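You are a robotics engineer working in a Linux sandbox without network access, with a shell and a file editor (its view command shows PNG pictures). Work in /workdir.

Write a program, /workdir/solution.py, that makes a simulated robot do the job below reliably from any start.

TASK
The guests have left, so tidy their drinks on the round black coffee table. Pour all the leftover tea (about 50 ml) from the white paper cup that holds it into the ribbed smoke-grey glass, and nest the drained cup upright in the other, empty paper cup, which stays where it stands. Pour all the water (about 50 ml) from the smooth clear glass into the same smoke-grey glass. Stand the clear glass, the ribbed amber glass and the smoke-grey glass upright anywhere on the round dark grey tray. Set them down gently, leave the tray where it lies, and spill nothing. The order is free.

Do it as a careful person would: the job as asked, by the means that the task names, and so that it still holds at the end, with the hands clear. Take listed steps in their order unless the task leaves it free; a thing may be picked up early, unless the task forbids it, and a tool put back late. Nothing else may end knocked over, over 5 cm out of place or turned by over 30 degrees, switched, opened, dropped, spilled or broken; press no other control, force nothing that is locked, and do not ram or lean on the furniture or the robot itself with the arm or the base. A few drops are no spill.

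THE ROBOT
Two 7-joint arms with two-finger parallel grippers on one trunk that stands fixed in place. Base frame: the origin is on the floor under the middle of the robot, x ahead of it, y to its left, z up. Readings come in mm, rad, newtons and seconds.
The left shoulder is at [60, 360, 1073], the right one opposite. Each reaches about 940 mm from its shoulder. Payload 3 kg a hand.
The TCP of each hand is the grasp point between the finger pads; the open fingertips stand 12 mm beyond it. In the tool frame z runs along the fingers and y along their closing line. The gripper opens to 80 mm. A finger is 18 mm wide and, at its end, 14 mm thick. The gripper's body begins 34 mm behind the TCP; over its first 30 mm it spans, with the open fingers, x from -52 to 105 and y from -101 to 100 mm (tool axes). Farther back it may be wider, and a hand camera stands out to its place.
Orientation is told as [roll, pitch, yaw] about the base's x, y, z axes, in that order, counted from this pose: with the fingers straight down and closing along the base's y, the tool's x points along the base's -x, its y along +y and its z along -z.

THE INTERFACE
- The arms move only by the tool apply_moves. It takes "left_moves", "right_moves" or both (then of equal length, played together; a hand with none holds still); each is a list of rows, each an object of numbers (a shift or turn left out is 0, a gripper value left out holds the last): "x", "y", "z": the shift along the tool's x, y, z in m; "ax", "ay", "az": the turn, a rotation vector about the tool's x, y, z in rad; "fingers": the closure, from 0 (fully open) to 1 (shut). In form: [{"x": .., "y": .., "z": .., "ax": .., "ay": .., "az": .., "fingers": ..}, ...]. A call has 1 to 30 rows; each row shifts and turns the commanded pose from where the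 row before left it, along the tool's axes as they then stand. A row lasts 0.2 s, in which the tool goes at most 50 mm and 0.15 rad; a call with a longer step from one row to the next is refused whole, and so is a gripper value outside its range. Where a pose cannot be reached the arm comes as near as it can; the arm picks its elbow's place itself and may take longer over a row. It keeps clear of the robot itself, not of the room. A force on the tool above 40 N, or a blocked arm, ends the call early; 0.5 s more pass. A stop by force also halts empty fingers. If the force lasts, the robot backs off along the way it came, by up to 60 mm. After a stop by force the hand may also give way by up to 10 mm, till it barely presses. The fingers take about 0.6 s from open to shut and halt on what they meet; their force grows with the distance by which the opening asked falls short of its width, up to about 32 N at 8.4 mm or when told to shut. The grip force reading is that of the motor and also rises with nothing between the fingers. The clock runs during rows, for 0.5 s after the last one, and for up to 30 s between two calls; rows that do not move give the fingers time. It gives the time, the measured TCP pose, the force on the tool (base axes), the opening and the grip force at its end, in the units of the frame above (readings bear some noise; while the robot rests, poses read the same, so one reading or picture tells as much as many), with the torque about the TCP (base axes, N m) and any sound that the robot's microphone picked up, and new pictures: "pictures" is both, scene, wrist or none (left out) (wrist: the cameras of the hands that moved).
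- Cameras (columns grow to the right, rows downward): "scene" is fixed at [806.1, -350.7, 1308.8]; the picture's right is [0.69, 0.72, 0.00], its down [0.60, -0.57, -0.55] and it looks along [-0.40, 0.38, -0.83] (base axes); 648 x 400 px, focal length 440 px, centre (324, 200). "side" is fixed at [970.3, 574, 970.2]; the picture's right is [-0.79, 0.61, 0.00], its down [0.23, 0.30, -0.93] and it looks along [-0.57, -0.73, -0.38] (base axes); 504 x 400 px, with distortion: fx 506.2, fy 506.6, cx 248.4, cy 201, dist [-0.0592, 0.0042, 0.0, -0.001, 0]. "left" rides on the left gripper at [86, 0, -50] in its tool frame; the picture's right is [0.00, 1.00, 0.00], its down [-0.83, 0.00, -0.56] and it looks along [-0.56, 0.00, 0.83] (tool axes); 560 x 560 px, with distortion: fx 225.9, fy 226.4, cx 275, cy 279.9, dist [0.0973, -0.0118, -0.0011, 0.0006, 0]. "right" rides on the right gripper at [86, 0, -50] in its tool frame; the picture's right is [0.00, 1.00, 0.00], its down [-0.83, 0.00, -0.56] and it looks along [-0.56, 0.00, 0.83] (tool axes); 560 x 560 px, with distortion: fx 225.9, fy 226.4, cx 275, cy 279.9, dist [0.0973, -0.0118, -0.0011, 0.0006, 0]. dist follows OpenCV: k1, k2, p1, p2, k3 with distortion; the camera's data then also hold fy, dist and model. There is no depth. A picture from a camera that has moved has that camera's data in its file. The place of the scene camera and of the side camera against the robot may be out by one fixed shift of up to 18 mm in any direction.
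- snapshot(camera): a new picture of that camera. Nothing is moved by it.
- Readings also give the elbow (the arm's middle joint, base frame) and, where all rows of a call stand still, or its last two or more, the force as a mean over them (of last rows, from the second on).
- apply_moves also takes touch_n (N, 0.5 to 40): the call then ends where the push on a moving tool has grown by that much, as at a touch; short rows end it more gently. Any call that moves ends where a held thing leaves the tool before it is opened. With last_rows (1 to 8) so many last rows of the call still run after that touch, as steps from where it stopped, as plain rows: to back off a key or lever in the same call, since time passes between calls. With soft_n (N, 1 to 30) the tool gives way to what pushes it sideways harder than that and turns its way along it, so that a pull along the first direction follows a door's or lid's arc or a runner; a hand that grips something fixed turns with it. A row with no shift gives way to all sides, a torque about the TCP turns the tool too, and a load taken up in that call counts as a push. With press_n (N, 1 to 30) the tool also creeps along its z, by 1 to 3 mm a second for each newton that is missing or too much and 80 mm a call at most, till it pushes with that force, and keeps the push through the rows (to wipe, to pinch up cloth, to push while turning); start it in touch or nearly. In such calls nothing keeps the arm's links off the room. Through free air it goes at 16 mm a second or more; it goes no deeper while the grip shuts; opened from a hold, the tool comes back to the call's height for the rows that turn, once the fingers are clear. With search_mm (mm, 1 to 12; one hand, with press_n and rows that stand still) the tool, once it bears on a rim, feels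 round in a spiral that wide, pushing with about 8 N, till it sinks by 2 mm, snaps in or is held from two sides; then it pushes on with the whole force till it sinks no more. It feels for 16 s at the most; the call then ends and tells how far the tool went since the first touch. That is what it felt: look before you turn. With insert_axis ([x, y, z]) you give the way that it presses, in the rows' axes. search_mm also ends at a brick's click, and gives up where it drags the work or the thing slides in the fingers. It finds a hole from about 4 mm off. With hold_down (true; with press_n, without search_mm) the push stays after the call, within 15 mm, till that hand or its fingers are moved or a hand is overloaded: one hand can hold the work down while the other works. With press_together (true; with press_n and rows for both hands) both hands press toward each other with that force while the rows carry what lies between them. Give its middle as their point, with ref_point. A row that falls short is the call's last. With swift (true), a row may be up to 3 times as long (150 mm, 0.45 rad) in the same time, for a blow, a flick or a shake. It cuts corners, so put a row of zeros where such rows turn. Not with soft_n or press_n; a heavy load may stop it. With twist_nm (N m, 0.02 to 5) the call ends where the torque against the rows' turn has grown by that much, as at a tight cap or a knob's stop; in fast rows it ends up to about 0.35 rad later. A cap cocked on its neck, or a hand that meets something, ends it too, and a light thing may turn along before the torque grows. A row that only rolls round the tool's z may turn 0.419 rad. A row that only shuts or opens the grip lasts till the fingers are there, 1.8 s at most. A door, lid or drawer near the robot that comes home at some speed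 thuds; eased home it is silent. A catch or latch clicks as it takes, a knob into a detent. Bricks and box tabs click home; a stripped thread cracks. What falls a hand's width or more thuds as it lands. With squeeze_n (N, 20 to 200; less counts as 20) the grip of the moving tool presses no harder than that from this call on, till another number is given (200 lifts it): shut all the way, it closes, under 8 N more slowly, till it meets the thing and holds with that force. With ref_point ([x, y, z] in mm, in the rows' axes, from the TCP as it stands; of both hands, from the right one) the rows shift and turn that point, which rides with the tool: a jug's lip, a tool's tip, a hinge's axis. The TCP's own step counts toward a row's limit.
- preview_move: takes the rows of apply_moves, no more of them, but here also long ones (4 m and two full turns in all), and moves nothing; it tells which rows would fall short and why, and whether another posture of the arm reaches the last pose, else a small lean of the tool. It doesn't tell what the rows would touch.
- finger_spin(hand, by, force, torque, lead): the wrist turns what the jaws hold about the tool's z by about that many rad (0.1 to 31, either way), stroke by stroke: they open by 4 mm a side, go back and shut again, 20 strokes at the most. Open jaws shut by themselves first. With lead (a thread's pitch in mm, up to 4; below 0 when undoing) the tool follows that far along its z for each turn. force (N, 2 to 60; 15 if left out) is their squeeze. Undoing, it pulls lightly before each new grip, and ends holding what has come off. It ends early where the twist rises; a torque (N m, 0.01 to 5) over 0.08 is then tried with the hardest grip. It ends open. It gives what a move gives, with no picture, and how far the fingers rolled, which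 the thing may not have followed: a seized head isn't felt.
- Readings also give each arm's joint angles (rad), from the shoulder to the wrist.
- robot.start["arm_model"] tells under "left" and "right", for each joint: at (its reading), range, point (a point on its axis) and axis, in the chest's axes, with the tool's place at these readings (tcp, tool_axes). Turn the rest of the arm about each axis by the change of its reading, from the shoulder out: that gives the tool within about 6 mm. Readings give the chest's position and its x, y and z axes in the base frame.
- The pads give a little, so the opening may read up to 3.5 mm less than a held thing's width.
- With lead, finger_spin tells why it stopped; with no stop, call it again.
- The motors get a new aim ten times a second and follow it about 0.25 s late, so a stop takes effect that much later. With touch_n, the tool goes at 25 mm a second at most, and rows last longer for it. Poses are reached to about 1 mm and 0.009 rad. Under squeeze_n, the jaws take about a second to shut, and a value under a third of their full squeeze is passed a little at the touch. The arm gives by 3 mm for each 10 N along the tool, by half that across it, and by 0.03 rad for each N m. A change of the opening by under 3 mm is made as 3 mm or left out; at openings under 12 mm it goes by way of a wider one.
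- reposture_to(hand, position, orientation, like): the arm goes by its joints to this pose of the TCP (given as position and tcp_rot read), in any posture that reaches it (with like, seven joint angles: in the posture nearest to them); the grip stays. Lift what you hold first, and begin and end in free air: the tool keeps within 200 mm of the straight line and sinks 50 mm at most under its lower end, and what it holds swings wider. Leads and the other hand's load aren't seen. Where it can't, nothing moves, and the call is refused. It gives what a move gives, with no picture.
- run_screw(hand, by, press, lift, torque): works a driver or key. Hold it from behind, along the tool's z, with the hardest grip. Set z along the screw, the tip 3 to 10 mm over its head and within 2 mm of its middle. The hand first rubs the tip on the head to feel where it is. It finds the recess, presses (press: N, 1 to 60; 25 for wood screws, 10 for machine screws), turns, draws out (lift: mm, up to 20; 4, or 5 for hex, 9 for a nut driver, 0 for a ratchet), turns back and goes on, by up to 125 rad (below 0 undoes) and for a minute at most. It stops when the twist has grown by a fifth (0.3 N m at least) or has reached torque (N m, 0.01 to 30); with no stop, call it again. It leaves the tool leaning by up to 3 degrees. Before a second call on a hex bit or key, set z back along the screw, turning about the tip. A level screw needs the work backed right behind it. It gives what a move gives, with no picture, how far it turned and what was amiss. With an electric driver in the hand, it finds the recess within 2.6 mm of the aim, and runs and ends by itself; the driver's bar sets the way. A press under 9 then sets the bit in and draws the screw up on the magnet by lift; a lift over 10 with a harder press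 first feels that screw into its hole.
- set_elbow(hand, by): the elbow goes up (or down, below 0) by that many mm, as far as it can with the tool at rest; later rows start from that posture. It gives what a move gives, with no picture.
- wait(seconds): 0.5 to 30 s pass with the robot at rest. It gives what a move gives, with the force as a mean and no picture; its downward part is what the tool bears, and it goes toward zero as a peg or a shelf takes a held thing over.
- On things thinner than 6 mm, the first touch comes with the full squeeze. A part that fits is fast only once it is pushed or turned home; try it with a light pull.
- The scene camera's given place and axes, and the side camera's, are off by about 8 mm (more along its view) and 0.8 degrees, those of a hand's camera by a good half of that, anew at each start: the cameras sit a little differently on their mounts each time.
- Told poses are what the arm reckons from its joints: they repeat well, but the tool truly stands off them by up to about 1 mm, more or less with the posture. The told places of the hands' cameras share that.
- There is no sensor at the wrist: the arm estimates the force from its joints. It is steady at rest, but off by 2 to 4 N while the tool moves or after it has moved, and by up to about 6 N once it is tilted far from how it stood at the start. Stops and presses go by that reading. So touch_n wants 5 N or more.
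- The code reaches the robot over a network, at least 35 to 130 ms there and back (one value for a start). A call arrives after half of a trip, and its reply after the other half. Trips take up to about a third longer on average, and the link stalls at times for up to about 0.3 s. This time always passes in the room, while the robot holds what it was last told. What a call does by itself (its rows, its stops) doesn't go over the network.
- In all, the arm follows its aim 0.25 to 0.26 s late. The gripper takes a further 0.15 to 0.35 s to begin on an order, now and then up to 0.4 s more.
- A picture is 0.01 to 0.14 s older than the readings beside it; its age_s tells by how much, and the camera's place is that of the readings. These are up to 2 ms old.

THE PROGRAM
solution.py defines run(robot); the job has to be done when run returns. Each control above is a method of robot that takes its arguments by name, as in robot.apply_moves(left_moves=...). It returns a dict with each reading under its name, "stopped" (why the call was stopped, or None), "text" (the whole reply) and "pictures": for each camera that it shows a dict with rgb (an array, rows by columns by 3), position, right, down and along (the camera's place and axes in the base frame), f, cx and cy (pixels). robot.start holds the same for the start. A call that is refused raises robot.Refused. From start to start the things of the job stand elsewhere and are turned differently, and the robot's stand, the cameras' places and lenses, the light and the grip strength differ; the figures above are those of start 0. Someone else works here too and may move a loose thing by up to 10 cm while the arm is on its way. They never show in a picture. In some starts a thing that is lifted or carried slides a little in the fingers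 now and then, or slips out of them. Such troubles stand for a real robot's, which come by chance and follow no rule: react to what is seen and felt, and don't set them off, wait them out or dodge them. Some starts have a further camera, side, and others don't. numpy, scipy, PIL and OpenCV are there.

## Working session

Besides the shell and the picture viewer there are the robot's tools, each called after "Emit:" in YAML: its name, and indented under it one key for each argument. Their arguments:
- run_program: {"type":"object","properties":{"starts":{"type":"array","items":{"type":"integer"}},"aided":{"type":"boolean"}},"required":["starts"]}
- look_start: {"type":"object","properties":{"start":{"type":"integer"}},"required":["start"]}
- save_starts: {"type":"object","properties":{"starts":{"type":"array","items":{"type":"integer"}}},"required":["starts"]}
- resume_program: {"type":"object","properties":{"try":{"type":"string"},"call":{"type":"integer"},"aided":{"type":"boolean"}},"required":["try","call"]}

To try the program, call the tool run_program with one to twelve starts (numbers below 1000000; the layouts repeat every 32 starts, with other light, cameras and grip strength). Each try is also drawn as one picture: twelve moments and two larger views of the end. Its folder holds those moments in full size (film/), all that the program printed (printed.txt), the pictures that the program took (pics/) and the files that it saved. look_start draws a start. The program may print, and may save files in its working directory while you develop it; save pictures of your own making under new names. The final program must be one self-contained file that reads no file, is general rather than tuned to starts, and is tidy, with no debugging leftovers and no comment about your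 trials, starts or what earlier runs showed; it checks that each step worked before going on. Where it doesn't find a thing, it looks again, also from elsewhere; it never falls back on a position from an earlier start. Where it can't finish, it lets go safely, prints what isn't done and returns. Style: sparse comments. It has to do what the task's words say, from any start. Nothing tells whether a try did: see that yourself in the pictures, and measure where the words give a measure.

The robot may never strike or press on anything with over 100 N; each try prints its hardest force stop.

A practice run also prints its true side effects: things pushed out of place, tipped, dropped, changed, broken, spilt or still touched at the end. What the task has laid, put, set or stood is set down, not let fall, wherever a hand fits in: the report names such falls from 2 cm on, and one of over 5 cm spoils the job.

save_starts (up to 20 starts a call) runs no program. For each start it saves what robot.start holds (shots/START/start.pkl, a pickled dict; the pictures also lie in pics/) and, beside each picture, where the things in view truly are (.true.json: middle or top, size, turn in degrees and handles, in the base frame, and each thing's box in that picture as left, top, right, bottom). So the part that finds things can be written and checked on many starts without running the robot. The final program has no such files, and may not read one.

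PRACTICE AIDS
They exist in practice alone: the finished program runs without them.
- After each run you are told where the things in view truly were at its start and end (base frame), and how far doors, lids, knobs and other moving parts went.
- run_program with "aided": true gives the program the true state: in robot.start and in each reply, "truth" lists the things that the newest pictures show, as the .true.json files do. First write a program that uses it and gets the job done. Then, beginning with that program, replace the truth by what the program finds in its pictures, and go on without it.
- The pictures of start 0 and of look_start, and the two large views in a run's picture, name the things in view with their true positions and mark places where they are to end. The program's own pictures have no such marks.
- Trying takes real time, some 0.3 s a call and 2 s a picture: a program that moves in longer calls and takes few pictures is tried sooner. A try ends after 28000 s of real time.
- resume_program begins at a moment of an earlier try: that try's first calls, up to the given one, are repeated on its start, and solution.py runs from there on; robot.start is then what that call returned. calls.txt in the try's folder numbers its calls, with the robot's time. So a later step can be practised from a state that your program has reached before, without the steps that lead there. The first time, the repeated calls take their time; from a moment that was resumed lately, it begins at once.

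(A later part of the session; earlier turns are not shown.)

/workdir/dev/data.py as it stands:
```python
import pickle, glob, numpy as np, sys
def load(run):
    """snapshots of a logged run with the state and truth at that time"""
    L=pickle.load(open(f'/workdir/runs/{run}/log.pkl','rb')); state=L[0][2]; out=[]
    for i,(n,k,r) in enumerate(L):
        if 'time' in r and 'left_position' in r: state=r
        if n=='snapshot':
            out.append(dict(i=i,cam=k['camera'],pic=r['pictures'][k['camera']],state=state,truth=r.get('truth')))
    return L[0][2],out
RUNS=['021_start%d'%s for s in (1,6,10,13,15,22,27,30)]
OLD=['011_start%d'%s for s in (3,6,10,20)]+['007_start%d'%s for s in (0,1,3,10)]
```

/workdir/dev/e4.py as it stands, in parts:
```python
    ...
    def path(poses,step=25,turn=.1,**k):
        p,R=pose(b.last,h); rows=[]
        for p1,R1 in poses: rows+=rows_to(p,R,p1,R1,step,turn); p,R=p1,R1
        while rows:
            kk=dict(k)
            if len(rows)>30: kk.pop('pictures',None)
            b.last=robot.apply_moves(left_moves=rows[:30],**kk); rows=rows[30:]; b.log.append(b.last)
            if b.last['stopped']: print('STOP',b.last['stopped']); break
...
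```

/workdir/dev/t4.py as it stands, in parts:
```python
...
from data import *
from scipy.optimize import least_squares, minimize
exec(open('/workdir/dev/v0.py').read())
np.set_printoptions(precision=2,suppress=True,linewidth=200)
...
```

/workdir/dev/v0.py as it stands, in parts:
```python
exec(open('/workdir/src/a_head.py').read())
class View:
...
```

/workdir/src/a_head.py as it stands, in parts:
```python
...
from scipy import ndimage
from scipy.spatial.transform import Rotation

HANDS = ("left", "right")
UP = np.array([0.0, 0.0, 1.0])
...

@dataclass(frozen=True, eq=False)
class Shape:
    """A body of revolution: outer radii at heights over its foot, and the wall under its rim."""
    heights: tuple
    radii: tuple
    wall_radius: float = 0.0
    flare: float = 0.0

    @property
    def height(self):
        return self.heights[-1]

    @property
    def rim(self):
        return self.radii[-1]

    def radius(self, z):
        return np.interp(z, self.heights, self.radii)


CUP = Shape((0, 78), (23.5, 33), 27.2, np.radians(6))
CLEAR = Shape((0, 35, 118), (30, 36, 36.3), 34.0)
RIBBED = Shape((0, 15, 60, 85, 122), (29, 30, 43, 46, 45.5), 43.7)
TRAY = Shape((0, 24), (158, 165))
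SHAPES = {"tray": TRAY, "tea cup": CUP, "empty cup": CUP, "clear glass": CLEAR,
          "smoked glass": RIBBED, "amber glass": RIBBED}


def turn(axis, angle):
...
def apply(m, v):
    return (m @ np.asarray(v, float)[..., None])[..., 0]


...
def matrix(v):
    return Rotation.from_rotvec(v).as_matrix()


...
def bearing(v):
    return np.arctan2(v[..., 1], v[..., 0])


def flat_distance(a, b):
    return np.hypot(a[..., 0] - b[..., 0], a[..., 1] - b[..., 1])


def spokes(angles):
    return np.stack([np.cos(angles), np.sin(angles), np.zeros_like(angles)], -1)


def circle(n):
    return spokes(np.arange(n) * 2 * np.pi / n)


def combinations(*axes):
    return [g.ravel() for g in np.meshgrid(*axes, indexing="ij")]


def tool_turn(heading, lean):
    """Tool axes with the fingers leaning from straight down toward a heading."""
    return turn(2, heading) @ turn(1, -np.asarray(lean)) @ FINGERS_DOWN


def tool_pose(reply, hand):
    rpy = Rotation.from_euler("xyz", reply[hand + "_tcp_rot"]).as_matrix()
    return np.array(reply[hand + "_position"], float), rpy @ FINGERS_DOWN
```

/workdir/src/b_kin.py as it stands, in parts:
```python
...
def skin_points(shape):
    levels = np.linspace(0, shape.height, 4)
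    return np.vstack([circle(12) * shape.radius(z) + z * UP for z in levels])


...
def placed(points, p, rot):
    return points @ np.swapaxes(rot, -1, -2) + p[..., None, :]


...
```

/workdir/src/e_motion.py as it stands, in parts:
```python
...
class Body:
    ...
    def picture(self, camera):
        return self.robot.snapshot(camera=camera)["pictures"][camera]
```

View /workdir/dev/m.png

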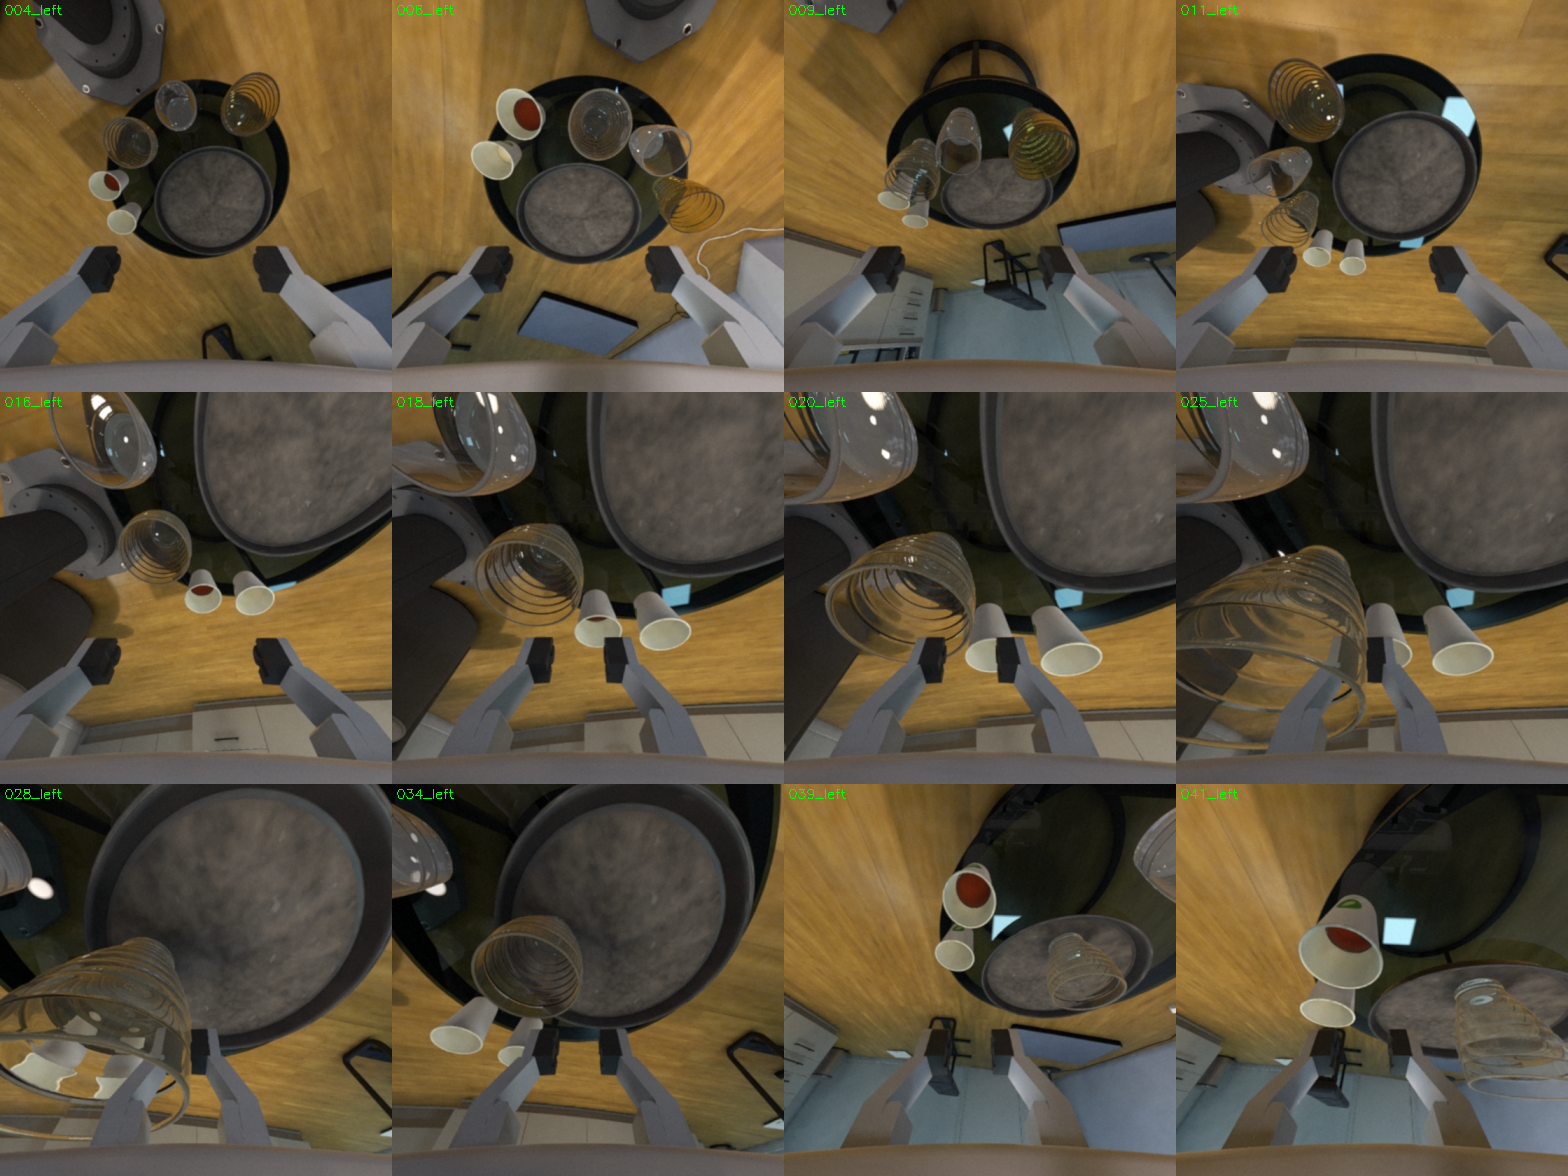

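```bash
cd /workdir && cp -r src src_bak1 && python3 - <<'E'
import re
s=open('src/a_head.py').read()
a=s.index('@dataclass(frozen=True, eq=False)'); b=s.index('SHAPES = {')
s=s[:a]+'''@dataclass(frozen=True, eq=False)
class Shape:
    """A body of revolution: its outer radii at heights over its foot, the hoops that show on it
    (radius, height, half width, weight), and the wall under its rim."""
    heights: tuple
    radii: tuple
    hoops: tuple
    wall_radius: float = 0.0
    flare: float = 0.0

    @property
    def height(self):
        return self.heights[-1]

    @property
    def rim(self):
        return self.radii[-1]

    def radius(self, z):
        return np.interp(z, self.heights, self.radii)


RIBS = tuple((r, z, 0.6, 0.3) for r, z in ((46.3, 100), (46.3, 86), (44.5, 71.5), (42, 57.5)))
CUP = Shape((0, 78), (23.6, 33.2), ((34.5, 77, 0, 1),), 27.2, np.radians(6))
CLEAR = Shape((0, 35, 50, 80, 100, 118), (28, 33.5, 35.5, 36.8, 36.8, 35.6), ((34.4, 117, 1.2, 1),), 34.0)
RIBBED = Shape((0, 30, 70, 85, 100, 122), (28, 34.5, 44, 46, 46.4, 44.8), ((43.5, 121, 1.2, 1),) + RIBS, 43.7)
TRAY = Shape((0, 24), (158, 165), ((162.5, 22, 2.3, 1), (150.5, 4, 0, 1)))
'''+s[b:]
open('src/a_head.py','w').write(s)
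E
cat > src/d_view.py <<'E'
# ---------------------------------------------------------------- pictures

def flanks(shape, eyes, count):
    """Points and tangents of the two side outlines, and whether they show, for eyes in the shape's frame."""
    z = np.repeat(np.linspace(0.12, 0.88, count), 2) * shape.height
    radius, slope = shape.radius(z), (shape.radius(z + 5) - shape.radius(z - 5)) / 10
    cos = (radius + slope * (eyes[:, 2:] - z)) / (np.hypot(eyes[:, :1], eyes[:, 1:2]) + 1e-6)
    out = spokes(bearing(eyes)[:, None] + np.tile([-1, 1], count) * np.arccos(np.clip(cos, -1, 1)))
    return out * radius[:, None] + z[:, None] * UP, out * slope[:, None] + UP, np.abs(cos) < 0.85


class View:
    """A picture freed of lens distortion, with its edges and the part of it that the hand leaves open."""

    def __init__(self, picture, mount):
        self.focal = np.array([picture["f"], picture.get("fy", picture["f"])])
        self.centre = np.array([picture["cx"], picture["cy"]])
        self.told = np.array(picture["position"]), np.array([picture[k] for k in ("right", "down", "along")]).T
        self.mount = mount
        lens = np.vstack([np.c_[np.diag(self.focal), self.centre], UP])
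        size = picture["rgb"].shape[1::-1]
        source, _ = cv2.initUndistortRectifyMap(lens, np.array(picture.get("dist", np.zeros(5))), None,
                                                lens, size, cv2.CV_32FC2)
        self.rgb = cv2.remap(picture["rgb"].astype(np.float32), source, None, cv2.INTER_CUBIC,
                             borderMode=cv2.BORDER_REPLICATE)
        self.open = ((source > 2) & (source < np.array(size) - 3)).all(2).astype(np.float32)
        soft = cv2.GaussianBlur(self.rgb, (0, 0), 0.6)
        gx, gy = cv2.Scharr(soft, -1, 1, 0) / 32, cv2.Scharr(soft, -1, 0, 1) / 32
        energy = (gx * gx + gy * gy).sum(2)
        around = cv2.GaussianBlur(energy, (0, 0), 2) + 3 * np.median(energy) + 0.5
        # Edge directions by their doubled angle, so that it doesn't matter which side is lighter.
        self.edges = np.dstack([(gx * gx - gy * gy).sum(2), 2 * (gx * gy).sum(2)]) / around[..., None]

    @property
    def pose(self):
        eye, axes = self.told
        return eye + axes @ self.mount[:3], axes @ matrix(self.mount[3:])

    def local(self, points):
        eye, axes = self.pose
        return (points - eye) @ axes

    def pixels(self, points):
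        seen = self.local(points)
        return np.clip(seen[..., :2] / np.maximum(seen[..., 2:], 1) * self.focal + self.centre, -3000, 3000)

    def hull(self, points):
        mask = np.zeros(self.open.shape, np.uint8)
        return cv2.fillConvexPoly(mask, cv2.convexHull(self.pixels(points).astype(np.int32)), 1) > 0

    def hide(self, points):
        self.open[self.hull(points)] = 0

    def hide_hand(self, p, rot, width):
        for side in (-1, 1):
            self.hide(placed(np.array([(x, side * (width / 2 + y), z) for x in (-13, 13)
                                       for y, z in ((-2, 14), (16, 14), (-2, -40), (32, -30))]), p, rot))
        self.open[int(self.pixels(p + rot @ [22, 0, -32])[1]):] = 0

    def field(self, blur=0.0):
        edges = cv2.GaussianBlur(self.edges, (0, 0), blur) if blur else self.edges
        return np.dstack([edges * self.open[..., None], self.open])

    def trace(self, field, points, tangents, half):
        """How well edges run along curves given in the camera's frame, and where those are in sight."""
        x, y, z = np.moveaxis(points.astype(np.float32), -1, 0)
        tx, ty, tz = np.moveaxis(tangents.astype(np.float32), -1, 0)
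        (fx, fy), (cx, cy) = self.focal.tolist(), self.centre.tolist()
        near = 1 / np.maximum(z, 1)
        x, y = x * near, y * near
        nx, ny = y * tz - ty, tx - x * tz
        length = np.sqrt(nx * nx + ny * ny) + 1e-6
        nx, ny = nx / length, ny / length
        apart = np.maximum(half * fx * near, 0.9) if half else 0
        found = np.mean([cv2.remap(field, x * fx + cx + s * apart * nx, y * fy + cy + s * apart * ny,
                                   cv2.INTER_LINEAR) for s in ((-1, 1) if half else (0,))], axis=0)
        ahead = z > 20
        return (found[..., 0] * (nx * nx - ny * ny) + found[..., 1] * 2 * nx * ny) * ahead, found[..., 2] * ahead

    def match(self, field, shape, feet, axes=np.eye(3), count=64):
        """How well the shape fits the edges at each of these places, and how much of it is in sight."""
        into, feet = np.swapaxes(axes, -1, -2) @ self.pose[1], self.local(feet)[:, None]
        fit = sight = whole = 0
        for radius, z, half, weight in shape.hoops:
            ring = circle(count * (2 if shape is TRAY else 1))
            along, seen = self.trace(field, feet + (ring * radius + z * UP) @ into, np.cross(UP, ring) @ into, half)
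            fit, sight, whole = fit + weight * along.mean(1), sight + weight * seen.mean(1), whole + weight
        if shape is not TRAY:
            points, tangents, shown = flanks(shape, -apply(into, feet[:, 0]), count // 6)
            along, seen = self.trace(field, feet + points @ into, tangents @ into, 0)
            fit, sight = fit + 0.5 * (along * shown).mean(1), sight + 0.5 * (seen * shown).mean(1)
            whole = whole + 0.5 * shown.mean(1)
        return fit / np.maximum(sight, 0.6 * whole), sight / whole
E
cat > dev/lib.py <<'E'
import sys, time, os; sys.path.insert(0,'/workdir/dev')
from data import *
for f in sorted(glob.glob('/workdir/src/[a-e]_*.py')): exec(compile(open(f).read(),f,'exec'))
np.set_printoptions(precision=2,suppress=True,linewidth=200)
KIND={'cup':CUP,'clear':CLEAR,'smoked':RIBBED,'amber':RIBBED,'tray':TRAY}
def standing(s):
    out=[]; held=[np.array(s['state'][h+'_position']) for h in HANDS if s['state'][h+'_grasp_force']>5]
    cups=[t for t in s['truth'] if 'cup' in t['name']]
    for t in s['truth']:
        k=next((k for k in KIND if k in t['name']),None); c=np.array(t['centre'])
        if not k or any(np.linalg.norm(c-p)<80 for p in held): continue
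        if k=='cup' and any(0<u['centre'][2]-c[2]<40 for u in cups): continue
        out.append((k,np.r_[c[:2],t['foot_top_z'][0]]))
    return out
def view_of(s,mount):
    v=View(s['pic'],mount); c=s['cam']; v.s=s; v.truth=standing(s); v.holding=False
    if c in HANDS:
        v.hide_hand(*tool_pose(s['state'],c),s['state'][c+'_gripper_width']); v.holding=s['state'][c+'_grasp_force']>5
    return v
def disc(r,step):
    g=np.arange(-r,r+.01,step); G=np.c_[np.array(combinations(g,g)).T,np.zeros(len(g)**2)]; return g,G
E
cat > dev/p1.py <<'E'
from lib import *
M=pickle.load(open('/workdir/dev/mounts.pkl','rb'))
run=sys.argv[1]; st,S=load(run); cam=S[0]['cam']
V=[view_of(s,M[run,cam]) for s in S[:4]]
tray=dict(V[0].truth)['tray']; g,G=disc(320,4); rows=[]
for k in ('tray','cup','clear','smoked'):
    ims=[]; t=time.time()
    for v in V:
        f=v.field(1.0); ims.append(np.concatenate([v.match(f,KIND[k],tray+c,count=36)[0] for c in np.array_split(G,20)]).reshape(len(g),-1))
    ims.append(np.mean(ims,0)); m=ims[-1].copy(); out=[]
    for _ in range(5):
        i=m.argmax(); p=tray+G[i]; n,d=min(((n,flat_distance(p,f)) for n,f in V[0].truth),key=lambda a:a[1]); out.append('%.2f %s %.0f'%(m.flat[i],n,d)); m[(flat_distance(G,G[i])<25).reshape(m.shape)]=0
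    print(k,round(time.time()-t,1),out); rows.append(np.hstack(ims))
cv2.imwrite('/workdir/dev/m.png',cv2.resize(np.clip(np.vstack(rows)*255,0,255).astype(np.uint8),None,fx=1.6,fy=1.6,interpolation=cv2.INTER_NEAREST))
E
cd dev; export OMP_NUM_THREADS=1; for r in 021_start6 021_start13 021_start22 021_start1; do python3 p1.py $r; done
```

```text
tray 1.6 ['1.15 tray 0', '0.40 tray 25', '0.37 tray 25', '0.36 tray 26', '0.34 tray 36']
cup 0.7 ['1.08 cup 0', '1.01 cup 2', '0.36 smoked 14', '0.32 clear 7', '0.28 amber 8']
clear 0.8 ['0.77 clear 2', '0.47 amber 6', '0.38 smoked 5', '0.24 cup 4', '0.21 amber 24']
smoked 2.6 ['0.57 smoked 1', '0.48 amber 0', '0.20 amber 25', '0.18 smoked 26', '0.16 clear 16']
tray 1.8 ['1.11 tray 0', '0.44 tray 28', '0.41 tray 26', '0.39 tray 27', '0.38 tray 32']
cup 0.8 ['1.20 cup 0', '1.13 cup 2', '0.38 clear 6', '0.31 smoked 12', '0.29 cup 68']
clear 0.9 ['0.81 clear 2', '0.47 smoked 6', '0.38 amber 8', '0.30 amber 18', '0.25 cup 9']
smoked 2.6 ['0.66 smoked 1', '0.63 amber 0', '0.24 amber 28', '0.24 clear 9', '0.20 cup 14']
tray 1.7 ['1.24 tray 0', '0.42 tray 25', '0.40 tray 25', '0.39 tray 26', '0.36 tray 29']
cup 0.7 ['1.18 cup 0', '1.03 cup 2', '0.38 smoked 10', '0.36 clear 4', '0.30 amber 14']
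clear 0.9 ['0.99 clear 1', '0.49 amber 6', '0.48 smoked 5', '0.23 cup 24', '0.22 amber 20']
smoked 2.8 ['0.68 smoked 3', '0.58 amber 0', '0.24 clear 15', '0.21 smoked 22', '0.20 amber 26']
tray 1.7 ['1.08 tray 0', '0.41 tray 25', '0.40 tray 28', '0.36 tray 27', '0.36 tray 26']
cup 0.7 ['1.18 cup 2', '1.12 cup 0', '0.43 clear 10', '0.42 amber 12', '0.35 smoked 13']
clear 0.9 ['0.83 clear 2', '0.46 smoked 8', '0.38 amber 4', '0.25 cup 4', '0.21 clear 70']
smoked 2.6 ['0.72 amber 0', '0.65 smoked 1', '0.25 clear 11', '0.20 cup 11', '0.16 cup 14']
```

View /workdir/dev/m.png

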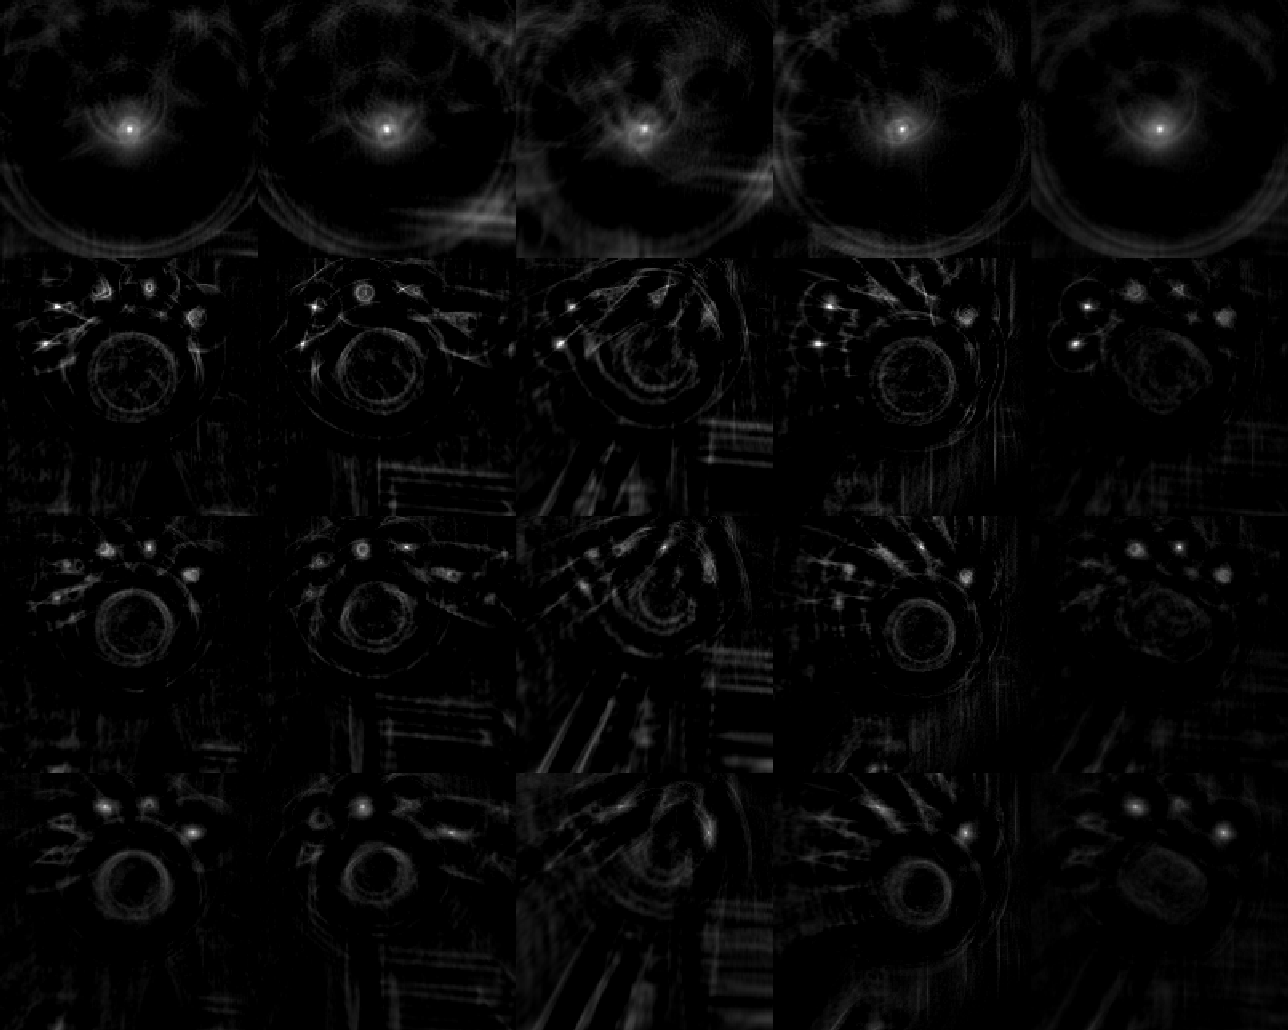

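```bash
cd /workdir && cat >> src/d_view.py <<'E'

    def rate(self, shape, feet, blur):
        """Fit and sight for a grid of places."""
        field = self.field(blur)
        parts = np.array_split(feet.reshape(-1, 3), feet.size // 3000 + 1)
        return np.hstack([self.match(field, shape, part, count=36) for part in parts]).reshape(2, *feet.shape[:-1])

    def pinpoint(self, shape, guess, reach):
        """The place near the guess where the shape fits best, its fit, and how much of it is in sight."""
        pixel = np.linalg.norm(self.local(guess + shape.height * UP)) / self.focal[0]
        step = max(pixel, reach / 14)
        feet = guess + grid(reach, step)
        fits = self.rate(shape, feet, 0.7 * step / pixel)[0]
        summits = np.where(fits == ndimage.maximum_filter(fits, 3), fits, -9)
        feet = feet.reshape(-1, 3)[np.argsort(-summits, axis=None)[:3]]
        field = self.field()
        for span in (step, step / 3):
            tried = (feet[:, None, None] + grid(span, span / 2)).reshape(-1, 3)
            fits, sight = self.match(field, shape, tried)
            best = np.argmax(fits)
            feet = tried[[best]]
        return feet[0], fits[best], sight[best]
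E
python3 - <<'E'
s=open('/workdir/src/a_head.py').read()
s=s.replace('''def tool_turn(''','''def grid(reach, step):
    """Level offsets, in rows and columns about zero."""
    marks = np.arange(-round(reach / step), round(reach / step) + 1) * step
    return np.dstack(np.meshgrid(marks, marks, 0.0, indexing="ij"))


def tool_turn(''')
s=s.replace("from scipy.spatial","from scipy.optimize import least_squares\nfrom scipy.spatial")
open('/workdir/src/a_head.py','w').write(s)
E
cat > dev/p2.py <<'E'
# calibrate with truth, gather stats of true / false fits
from lib import *
M=pickle.load(open('/workdir/dev/mounts.pkl','rb')); rows=[]; rng=np.random.default_rng(0)
for run in RUNS+OLD[:4]:
    st,S=load(run)
    for cam in HANDS:
        SS=[s for s in S if s['cam']==cam]
        if not SS: continue
        m=M[run,cam].copy()
        for it in range(2):
            obs=[]
            for s in SS:
                v=view_of(s,m)
                if v.holding: continue
                for k,f in sorted(v.truth,key=lambda t:(t[0]=='tray',flat_distance(t[1],v.pose[0]))):
                    sh=KIND[k]
                    if v.match(v.field(),sh,f[None])[1][0]>0.3:
                        p,fit,sight=v.pinpoint(sh,f,15 if it else 4)
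                        if sight>.5: obs.append((v,f+sh.height*UP,v.pixels(p+sh.height*UP)))
                        if it:
                            o=spokes(np.array(rng.uniform(0,7)))*rng.uniform(25,60); _,ffit,fs=v.pinpoint(sh,f+o,15)
                            d=v.local(f+sh.height*UP)
                            rows.append((run,s['i'],k,np.linalg.norm(d),np.degrees(np.arccos(d[2]/np.linalg.norm(d))),fit,sight,flat_distance(p,f),ffit,fs,(v.pose[0]-f)[2]-sh.height))
                    v.hide(skin_points(sh)+f)
            def res(x):
                m[:]=x
                return np.r_[np.concatenate([(v.pixels(f)-uv)/np.hypot(.5,.6*226/v.local(f)[2]) for v,f,uv in obs]),x[:3]/8,x[3:]/0.015]
            r=least_squares(res,m.copy(),loss='cauchy',x_scale=[1,1,1,.003,.003,.003]); m[:]=r.x
        e=np.linalg.norm(r.fun[:-6].reshape(-1,2),axis=1)
        print(run,cam,len(obs),m[:3],np.degrees(m[3:]),np.percentile(e,[50,90]),flush=True); M[run,cam]=m
pickle.dump(M,open('/workdir/dev/mounts.pkl','wb')); pickle.dump(rows,open('/workdir/dev/rows.pkl','wb'))
E
cd dev; export OMP_NUM_THREADS=1; time python3 p2.py
```

```text
021_start1 left 81 [4.52 2.81 4.5 ] [-0.09 -0.27  0.04] [0.79 2.27]
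021_start1 right 29 [-3.49 -0.57 -3.71] [0.59 0.   0.32] [1.07 2.49]
021_start6 left 43 [-0.27  0.06 -1.98] [0.24 0.02 0.19] [1.1  2.49]
021_start6 right 66 [-1.5   0.1   2.78] [ 0.21 -0.14 -0.04] [1.11 2.29]
021_start10 left 65 [-4.67  5.04 -4.1 ] [-0.07 -0.08 -0.34] [0.66 1.44]
021_start10 right 34 [ 4.89 -2.87 -2.65] [0.55 0.15 0.17] [0.94 2.2 ]
021_start13 left 86 [-3.61  0.23  4.29] [0.09 0.46 0.47] [1.25 2.27]
021_start15 left 93 [-0.94 -2.53  3.65] [-0.04 -0.1   0.15] [1.14 1.96]
021_start22 left 24 [ 2.28  4.46 -5.64] [0.32 0.37 0.21] [1.   1.86]
021_start22 right 76 [ 0.11 -2.99  1.44] [ 0.25  0.03 -0.16] [1.04 2.23]
021_start27 left 28 [ 1.98 -4.1   2.88] [-0.19  0.22  0.03] [0.8 1.6]
021_start27 right 73 [ 1.79  3.45 -5.27] [-0.01 -0.26 -0.02] [0.72 1.45]
021_start30 left 46 [-4.72 -3.52 -6.59] [-0.24  0.08 -0.08] [0.51 1.83]
021_start30 right 68 [-3.98  1.05  5.33] [0.15 0.55 0.48] [1.22 2.58]
011_start3 right 60 [-5.39  1.05  8.4 ] [0.07 0.12 0.11] [0.99 2.49]
011_start6 left 50 [ 0.07  0.1  -2.49] [0.28 0.   0.16] [1.01 2.94]
011_start6 right 45 [-1.06 -0.15  3.16] [ 0.18 -0.2   0.03] [1.31 2.31]
011_start10 left 54 [-4.6   4.76 -4.28] [-0.07 -0.1  -0.38] [0.71 1.49]
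011_start10 right 29 [ 4.8  -2.21 -2.3 ] [0.63 0.17 0.24] [0.79 1.54]
011_start20 right 59 [ 1.91 -2.53  0.36] [ 0.02  0.14 -0.73] [0.77 2.01]
real	3m6.264s
user	3m7.962s
sys	0m6.515s
```

```bash
cd /workdir/dev && cat > p3.py <<'E'
import pickle, numpy as np
np.set_printoptions(precision=2,suppress=True,linewidth=200)
R=pickle.load(open('rows.pkl','rb'))
for k in ('tray','cup','clear','smoked','amber'):
    for lo,hi in ((0,130),(130,250),(250,900)):
        A=np.array([r[3:] for r in R if r[2]==k and lo<r[3]<=hi and r[6]>0.55])
        if len(A): print(k,lo,len(A),'fit',np.percentile(A[:,2],[0,5,50]),'err',np.percentile(A[:,4],[50,90,100]),'false',np.percentile(A[:,5],[50,95,100]))
for r in R:
    if r[6]>.55 and (r[7]>3.5 or r[5]<.4): print(r[:3],np.array(r[3:]))
E
python3 p3.py
```

```text
tray 130 2 fit [1.44 1.44 1.47] err [0.47 0.7  0.76] false [0.32 0.41 0.42]
tray 250 175 fit [1.01 1.22 1.58] err [0.77 1.89 5.18] false [0.46 0.76 1.49]
cup 0 12 fit [1.08 1.15 1.36] err [1.17 2.31 3.16] false [0.31 0.52 0.68]
cup 130 77 fit [1.06 1.22 1.46] err [0.89 2.16 3.75] false [0.28 0.57 0.88]
cup 250 225 fit [0.98 1.22 1.58] err [ 1.53  2.75 12.75] false [0.31 0.71 1.67]
clear 0 11 fit [1.26 1.33 1.52] err [0.54 1.65 2.64] false [0.21 0.36 0.4 ]
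clear 130 49 fit [1.05 1.1  1.52] err [0.74 1.58 2.26] false [0.23 0.37 0.52]
clear 250 132 fit [0.55 0.87 1.23] err [0.86 1.84 9.  ] false [0.24 0.67 1.14]
smoked 0 8 fit [0.87 0.87 1.01] err [0.4  1.25 1.52] false [0.22 0.32 0.34]
smoked 130 49 fit [0.48 0.79 0.97] err [0.74 1.45 2.99] false [0.24 0.46 0.63]
smoked 250 146 fit [0.44 0.53 0.8 ] err [0.9  2.05 9.01] false [0.24 0.54 0.67]
amber 0 8 fit [0.77 0.82 0.95] err [0.6  0.99 1.04] false [0.23 0.29 0.29]
amber 130 52 fit [0.55 0.68 0.95] err [1.05 2.31 6.87] false [0.22 0.45 0.51]
amber 250 133 fit [0.54 0.59 0.81] err [1.1 2.5 7. ] false [0.26 0.52 0.87]
('021_start1', 34, 'smoked') [250.39  47.38   0.6    0.82   9.01   0.28   0.7   48.22]
('021_start1', 68, 'amber') [220.23  45.64   0.55   0.68   6.87   0.23   0.62  49.98]
('021_start1', 68, 'cup') [328.85  49.7    1.04   0.6    5.05   0.3    0.61  63.98]
('021_start6', 64, 'cup') [350.29  29.95   1.43   1.     7.31   0.05   1.   335.69]
('021_start6', 64, 'amber') [427.22  28.74   0.66   0.74   4.39   0.26   0.63 319.69]
('021_start6', 122, 'cup') [333.45  44.04   1.26   1.     3.52   0.63   1.   136.34]
('021_start6', 7, 'amber') [521.63  18.41   0.54   1.     6.21   0.19   1.   206.06]
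('021_start10', 38, 'cup') [485.73  25.71   1.7    1.     4.19   1.67   1.   293.53]
('021_start13', 7, 'tray') [452.14   8.06   1.33   1.     4.27   0.39   0.86 302.61]
('021_start15', 119, 'tray') [452.95   8.3    1.16   0.75   3.81   0.28   0.73 301.23]
('021_start22', 99, 'tray') [469.98   6.3    1.28   0.77   3.75   0.28   0.71 312.59]
('021_start22', 128, 'amber') [401.02  14.67   0.59   1.     5.17   0.54   0.99 200.92]
('021_start27', 99, 'clear') [529.8   20.54   0.57   0.95   9.     0.15   1.   203.18]
('021_start27', 7, 'amber') [529.71  17.53   0.72   1.     6.12   0.49   1.   213.65]
('021_start30', 42, 'tray') [463.79  17.84   1.21   0.74   3.76   0.3    0.74 294.75]
('021_start30', 9, 'cup') [350.76  32.09   1.82   1.     4.18   0.2    1.   287.47]
('021_start30', 28, 'cup') [379.92  45.05   1.78   1.     5.17   0.31   1.   159.45]
('011_start3', 7, 'amber') [471.41  15.9    0.7    1.     7.     0.52   1.   204.01]
('011_start3', 65, 'amber') [209.8   48.21   0.68   0.56   3.79   0.14   0.83  70.89]
('011_start6', 32, 'amber') [427.99  28.78   0.68   0.69   5.26  -0.02   0.78 320.71]
('011_start6', 36, 'tray') [504.38   7.21   1.24   0.93   4.24   0.41   0.84 307.53]
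('011_start6', 44, 'smoked') [255.84  30.57   0.44   0.71   4.82   0.19   0.79  34.27]
('011_start6', 44, 'tray') [364.81  27.62   1.18   0.67   5.18   0.42   0.58 136.27]
('011_start6', 69, 'cup') [139.18  15.13   1.24   1.     3.75   0.47   1.    88.76]
('011_start6', 7, 'amber') [521.8   18.59   0.55   1.     4.7    0.52   1.   206.09]
('011_start6', 28, 'amber') [363.44  44.24   0.68   0.7    4.09   0.21   0.85 117.43]
('011_start20', 28, 'cup') [379.55  44.12   1.67   0.97   4.04   0.51   1.   163.59]
('011_start20', 112, 'cup') [401.78  27.71   1.17   1.    12.75   0.44   1.   332.18]
```

```bash
cd /workdir/dev && cat > p4.py <<'E'
from lib import *
M=pickle.load(open('/workdir/dev/mounts.pkl','rb'))
# per hoop (r,z) score maps near the nominal values
D=np.arange(-2.5,2.6,.5); acc={}
for run in RUNS:
    st,S=load(run)
    for s in S:
        if s['cam']=='scene': continue
        v=view_of(s,M[run,s['cam']])
        if v.holding: continue
        for k,f in sorted(v.truth,key=lambda t:(t[0]=='tray',flat_distance(t[1],v.pose[0]))):
            sh=KIND[k]; F=v.field(); d=np.linalg.norm(v.local(f+sh.height*UP))
            if v.match(F,sh,f[None])[1][0]>0.6 and d<(300 if k!='tray' else 450):
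                A=v.pose[1]; ring=circle(64); dr,dz=combinations(D,D)
                for j,(r,z,half,w) in enumerate(sh.hoops):
                    P=v.local(f+ring*(r+dr)[:,None,None]+(z+dz)[:,None,None]*UP)
                    for h in ([half] if j else [0,0.8,1.2,1.6] if k!='tray' else [0,1.8,2.3,2.8]):
                        a,seen=v.trace(F,P,np.cross(UP,ring)@A,h)
                        acc.setdefault((k,j,h,r,z),[]).append(a.sum(1)/max(seen.sum(1).mean(),32))
            v.hide(skin_points(sh)+f)
for key,a in sorted(acc.items()):
    m=np.mean(a,0); i=m.argmax(); print(key,len(a),'best',dr[i],dz[i],m[i].round(2),'nominal',m[len(m)//2].round(2))
E
OMP_NUM_THREADS=1 python3 p4.py
```

```text
('amber', 0, 0, 43.5, 121) 65 best 1.5 0.0 1.04 nominal 0.72
('amber', 0, 0.8, 43.5, 121) 65 best 0.5 0.0 0.85 nominal 0.83
('amber', 0, 1.2, 43.5, 121) 65 best 0.0 0.0 0.86 nominal 0.86
('amber', 0, 1.6, 43.5, 121) 65 best 0.0 -0.5 0.82 nominal 0.8
('amber', 1, 0.6, 46.3, 100) 65 best 0.0 1.0 0.69 nominal 0.67
('amber', 2, 0.6, 46.3, 86) 65 best 0.5 -0.5 0.63 nominal 0.62
('amber', 3, 0.6, 44.5, 71.5) 65 best 0.5 0.0 0.62 nominal 0.62
('amber', 4, 0.6, 42, 57.5) 65 best 0.0 -0.5 0.52 nominal 0.51
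('clear', 0, 0, 34.4, 117) 65 best -1.0 0.5 1.07 nominal 0.73
('clear', 0, 0.8, 34.4, 117) 65 best 0.0 0.5 0.99 nominal 0.94
('clear', 0, 1.2, 34.4, 117) 65 best 0.5 0.0 1.02 nominal 0.98
('clear', 0, 1.6, 34.4, 117) 65 best 0.5 -0.5 0.97 nominal 0.93
('cup', 0, 0, 34.5, 77) 104 best 0.5 0.5 1.51 nominal 1.24
('cup', 0, 0.8, 34.5, 77) 104 best -0.5 0.5 1.13 nominal 1.12
('cup', 0, 1.2, 34.5, 77) 104 best -0.5 0.0 1.15 nominal 1.01
('cup', 0, 1.6, 34.5, 77) 104 best -1.0 0.0 1.04 nominal 0.86
('smoked', 0, 0, 43.5, 121) 70 best 1.0 1.0 0.92 nominal 0.67
('smoked', 0, 0.8, 43.5, 121) 70 best 0.0 1.0 0.87 nominal 0.82
('smoked', 0, 1.2, 43.5, 121) 70 best 0.0 0.5 0.89 nominal 0.88
('smoked', 0, 1.6, 43.5, 121) 70 best 0.0 0.0 0.88 nominal 0.88
('smoked', 1, 0.6, 46.3, 100) 70 best -0.5 1.5 0.71 nominal 0.69
('smoked', 2, 0.6, 46.3, 86) 70 best 0.5 -1.0 0.66 nominal 0.66
('smoked', 3, 0.6, 44.5, 71.5) 70 best 0.0 0.0 0.62 nominal 0.62
('smoked', 4, 0.6, 42, 57.5) 70 best 0.0 -0.5 0.54 nominal 0.54
('tray', 0, 0, 162.5, 22) 100 best 2.0 2.5 1.57 nominal 0.64
('tray', 0, 1.8, 162.5, 22) 100 best 0.0 1.0 1.2 nominal 1.16
('tray', 0, 2.3, 162.5, 22) 100 best 0.0 1.0 1.33 nominal 1.29
('tray', 0, 2.8, 162.5, 22) 100 best 0.0 0.5 1.35 nominal 1.33
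('tray', 1, 0, 150.5, 4) 100 best 0.0 0.5 1.69 nominal 1.66
```

```bash
cd /workdir && sed -i 's/((34.5, 77, 0, 1),)/((35, 77.5, 0, 1),)/; s/((34.4, 117, 1.2, 1),)/((34.7, 117.2, 1.2, 1),)/; s/((162.5, 22, 2.3, 1), (150.5, 4, 0, 1))/((162.5, 22.7, 2.5, 1), (150.5, 4.3, 0, 1))/' src/a_head.py && cd dev && cat > p5.py <<'E'
from lib import *
M=pickle.load(open('/workdir/dev/mounts.pkl','rb'))
for run in RUNS+OLD[:4]:
    st,S=load(run); cam=S[0]['cam']; V=[view_of(s,M[run,cam]) for s in S[:4] if s['cam']==cam]
    out=[]
    for j,(k,f) in enumerate(V[0].truth):
        o=[]
        for v in V:
            if k in('amber','smoked'):
                px=v.rgb[v.hull(f+skin_points(RIBBED))&(v.open>0)]; 
                o.append(np.median(px[:,2]/(px[:,:2].mean(1)+3)))
            if k=='cup':
                px=v.rgb[v.hull(f+circle(16)*30+78*UP)&(v.open>0)]; white=np.percentile(px,80,axis=0); q=px/white
                o.append(np.mean(q[:,0]>1.6*q[:,1]+.03))
        if o: out.append((k,np.array(o)))
    print(run,*[a for o in sorted(out,key=lambda a:a[0]) for a in o])
E
OMP_NUM_THREADS=1 python3 p5.py
```

```text
021_start1 amber [0.43 0.31 0.44 0.52] cup [0.26 0.43 0.   0.  ] cup [0. 0. 0. 0.] smoked [0.66 0.78 0.72 0.56]
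021_start6 amber [0.29 0.36 0.38 0.29] cup [0.31 0.   0.01 0.48] cup [0. 0. 0. 0.] smoked [0.59 0.64 0.68 0.65]Traceback (most recent call last):
  File "/workdir/dev/p5.py", line 13, in <module>
    px=v.rgb[v.hull(f+circle(16)*30+78*UP)&(v.open>0)]; white=np.percentile(px,80,axis=0); q=px/white
                                                              ~~~~~~~~~~~~~^^^^^^^^^^^^^^
    return _quantile_unchecked(
        a, q, axis, out, overwrite_input, method, keepdims, weights)
    return _ureduce(a,
                    func=_quantile_ureduce_func,
    ...<5 lines>...
                    overwrite_input=overwrite_input,
                    method=method)
    r = func(a, **kwargs)
    result = _quantile(arr,
                       quantiles=q,
    ...<2 lines>...
                       out=out,
                       weights=wgt)
    slices_having_nans = np.isnan(arr[-1, ...])
                                  ~~~^^^^^^^^^
IndexError: index -1 is out of bounds for axis 0 with size 0
```

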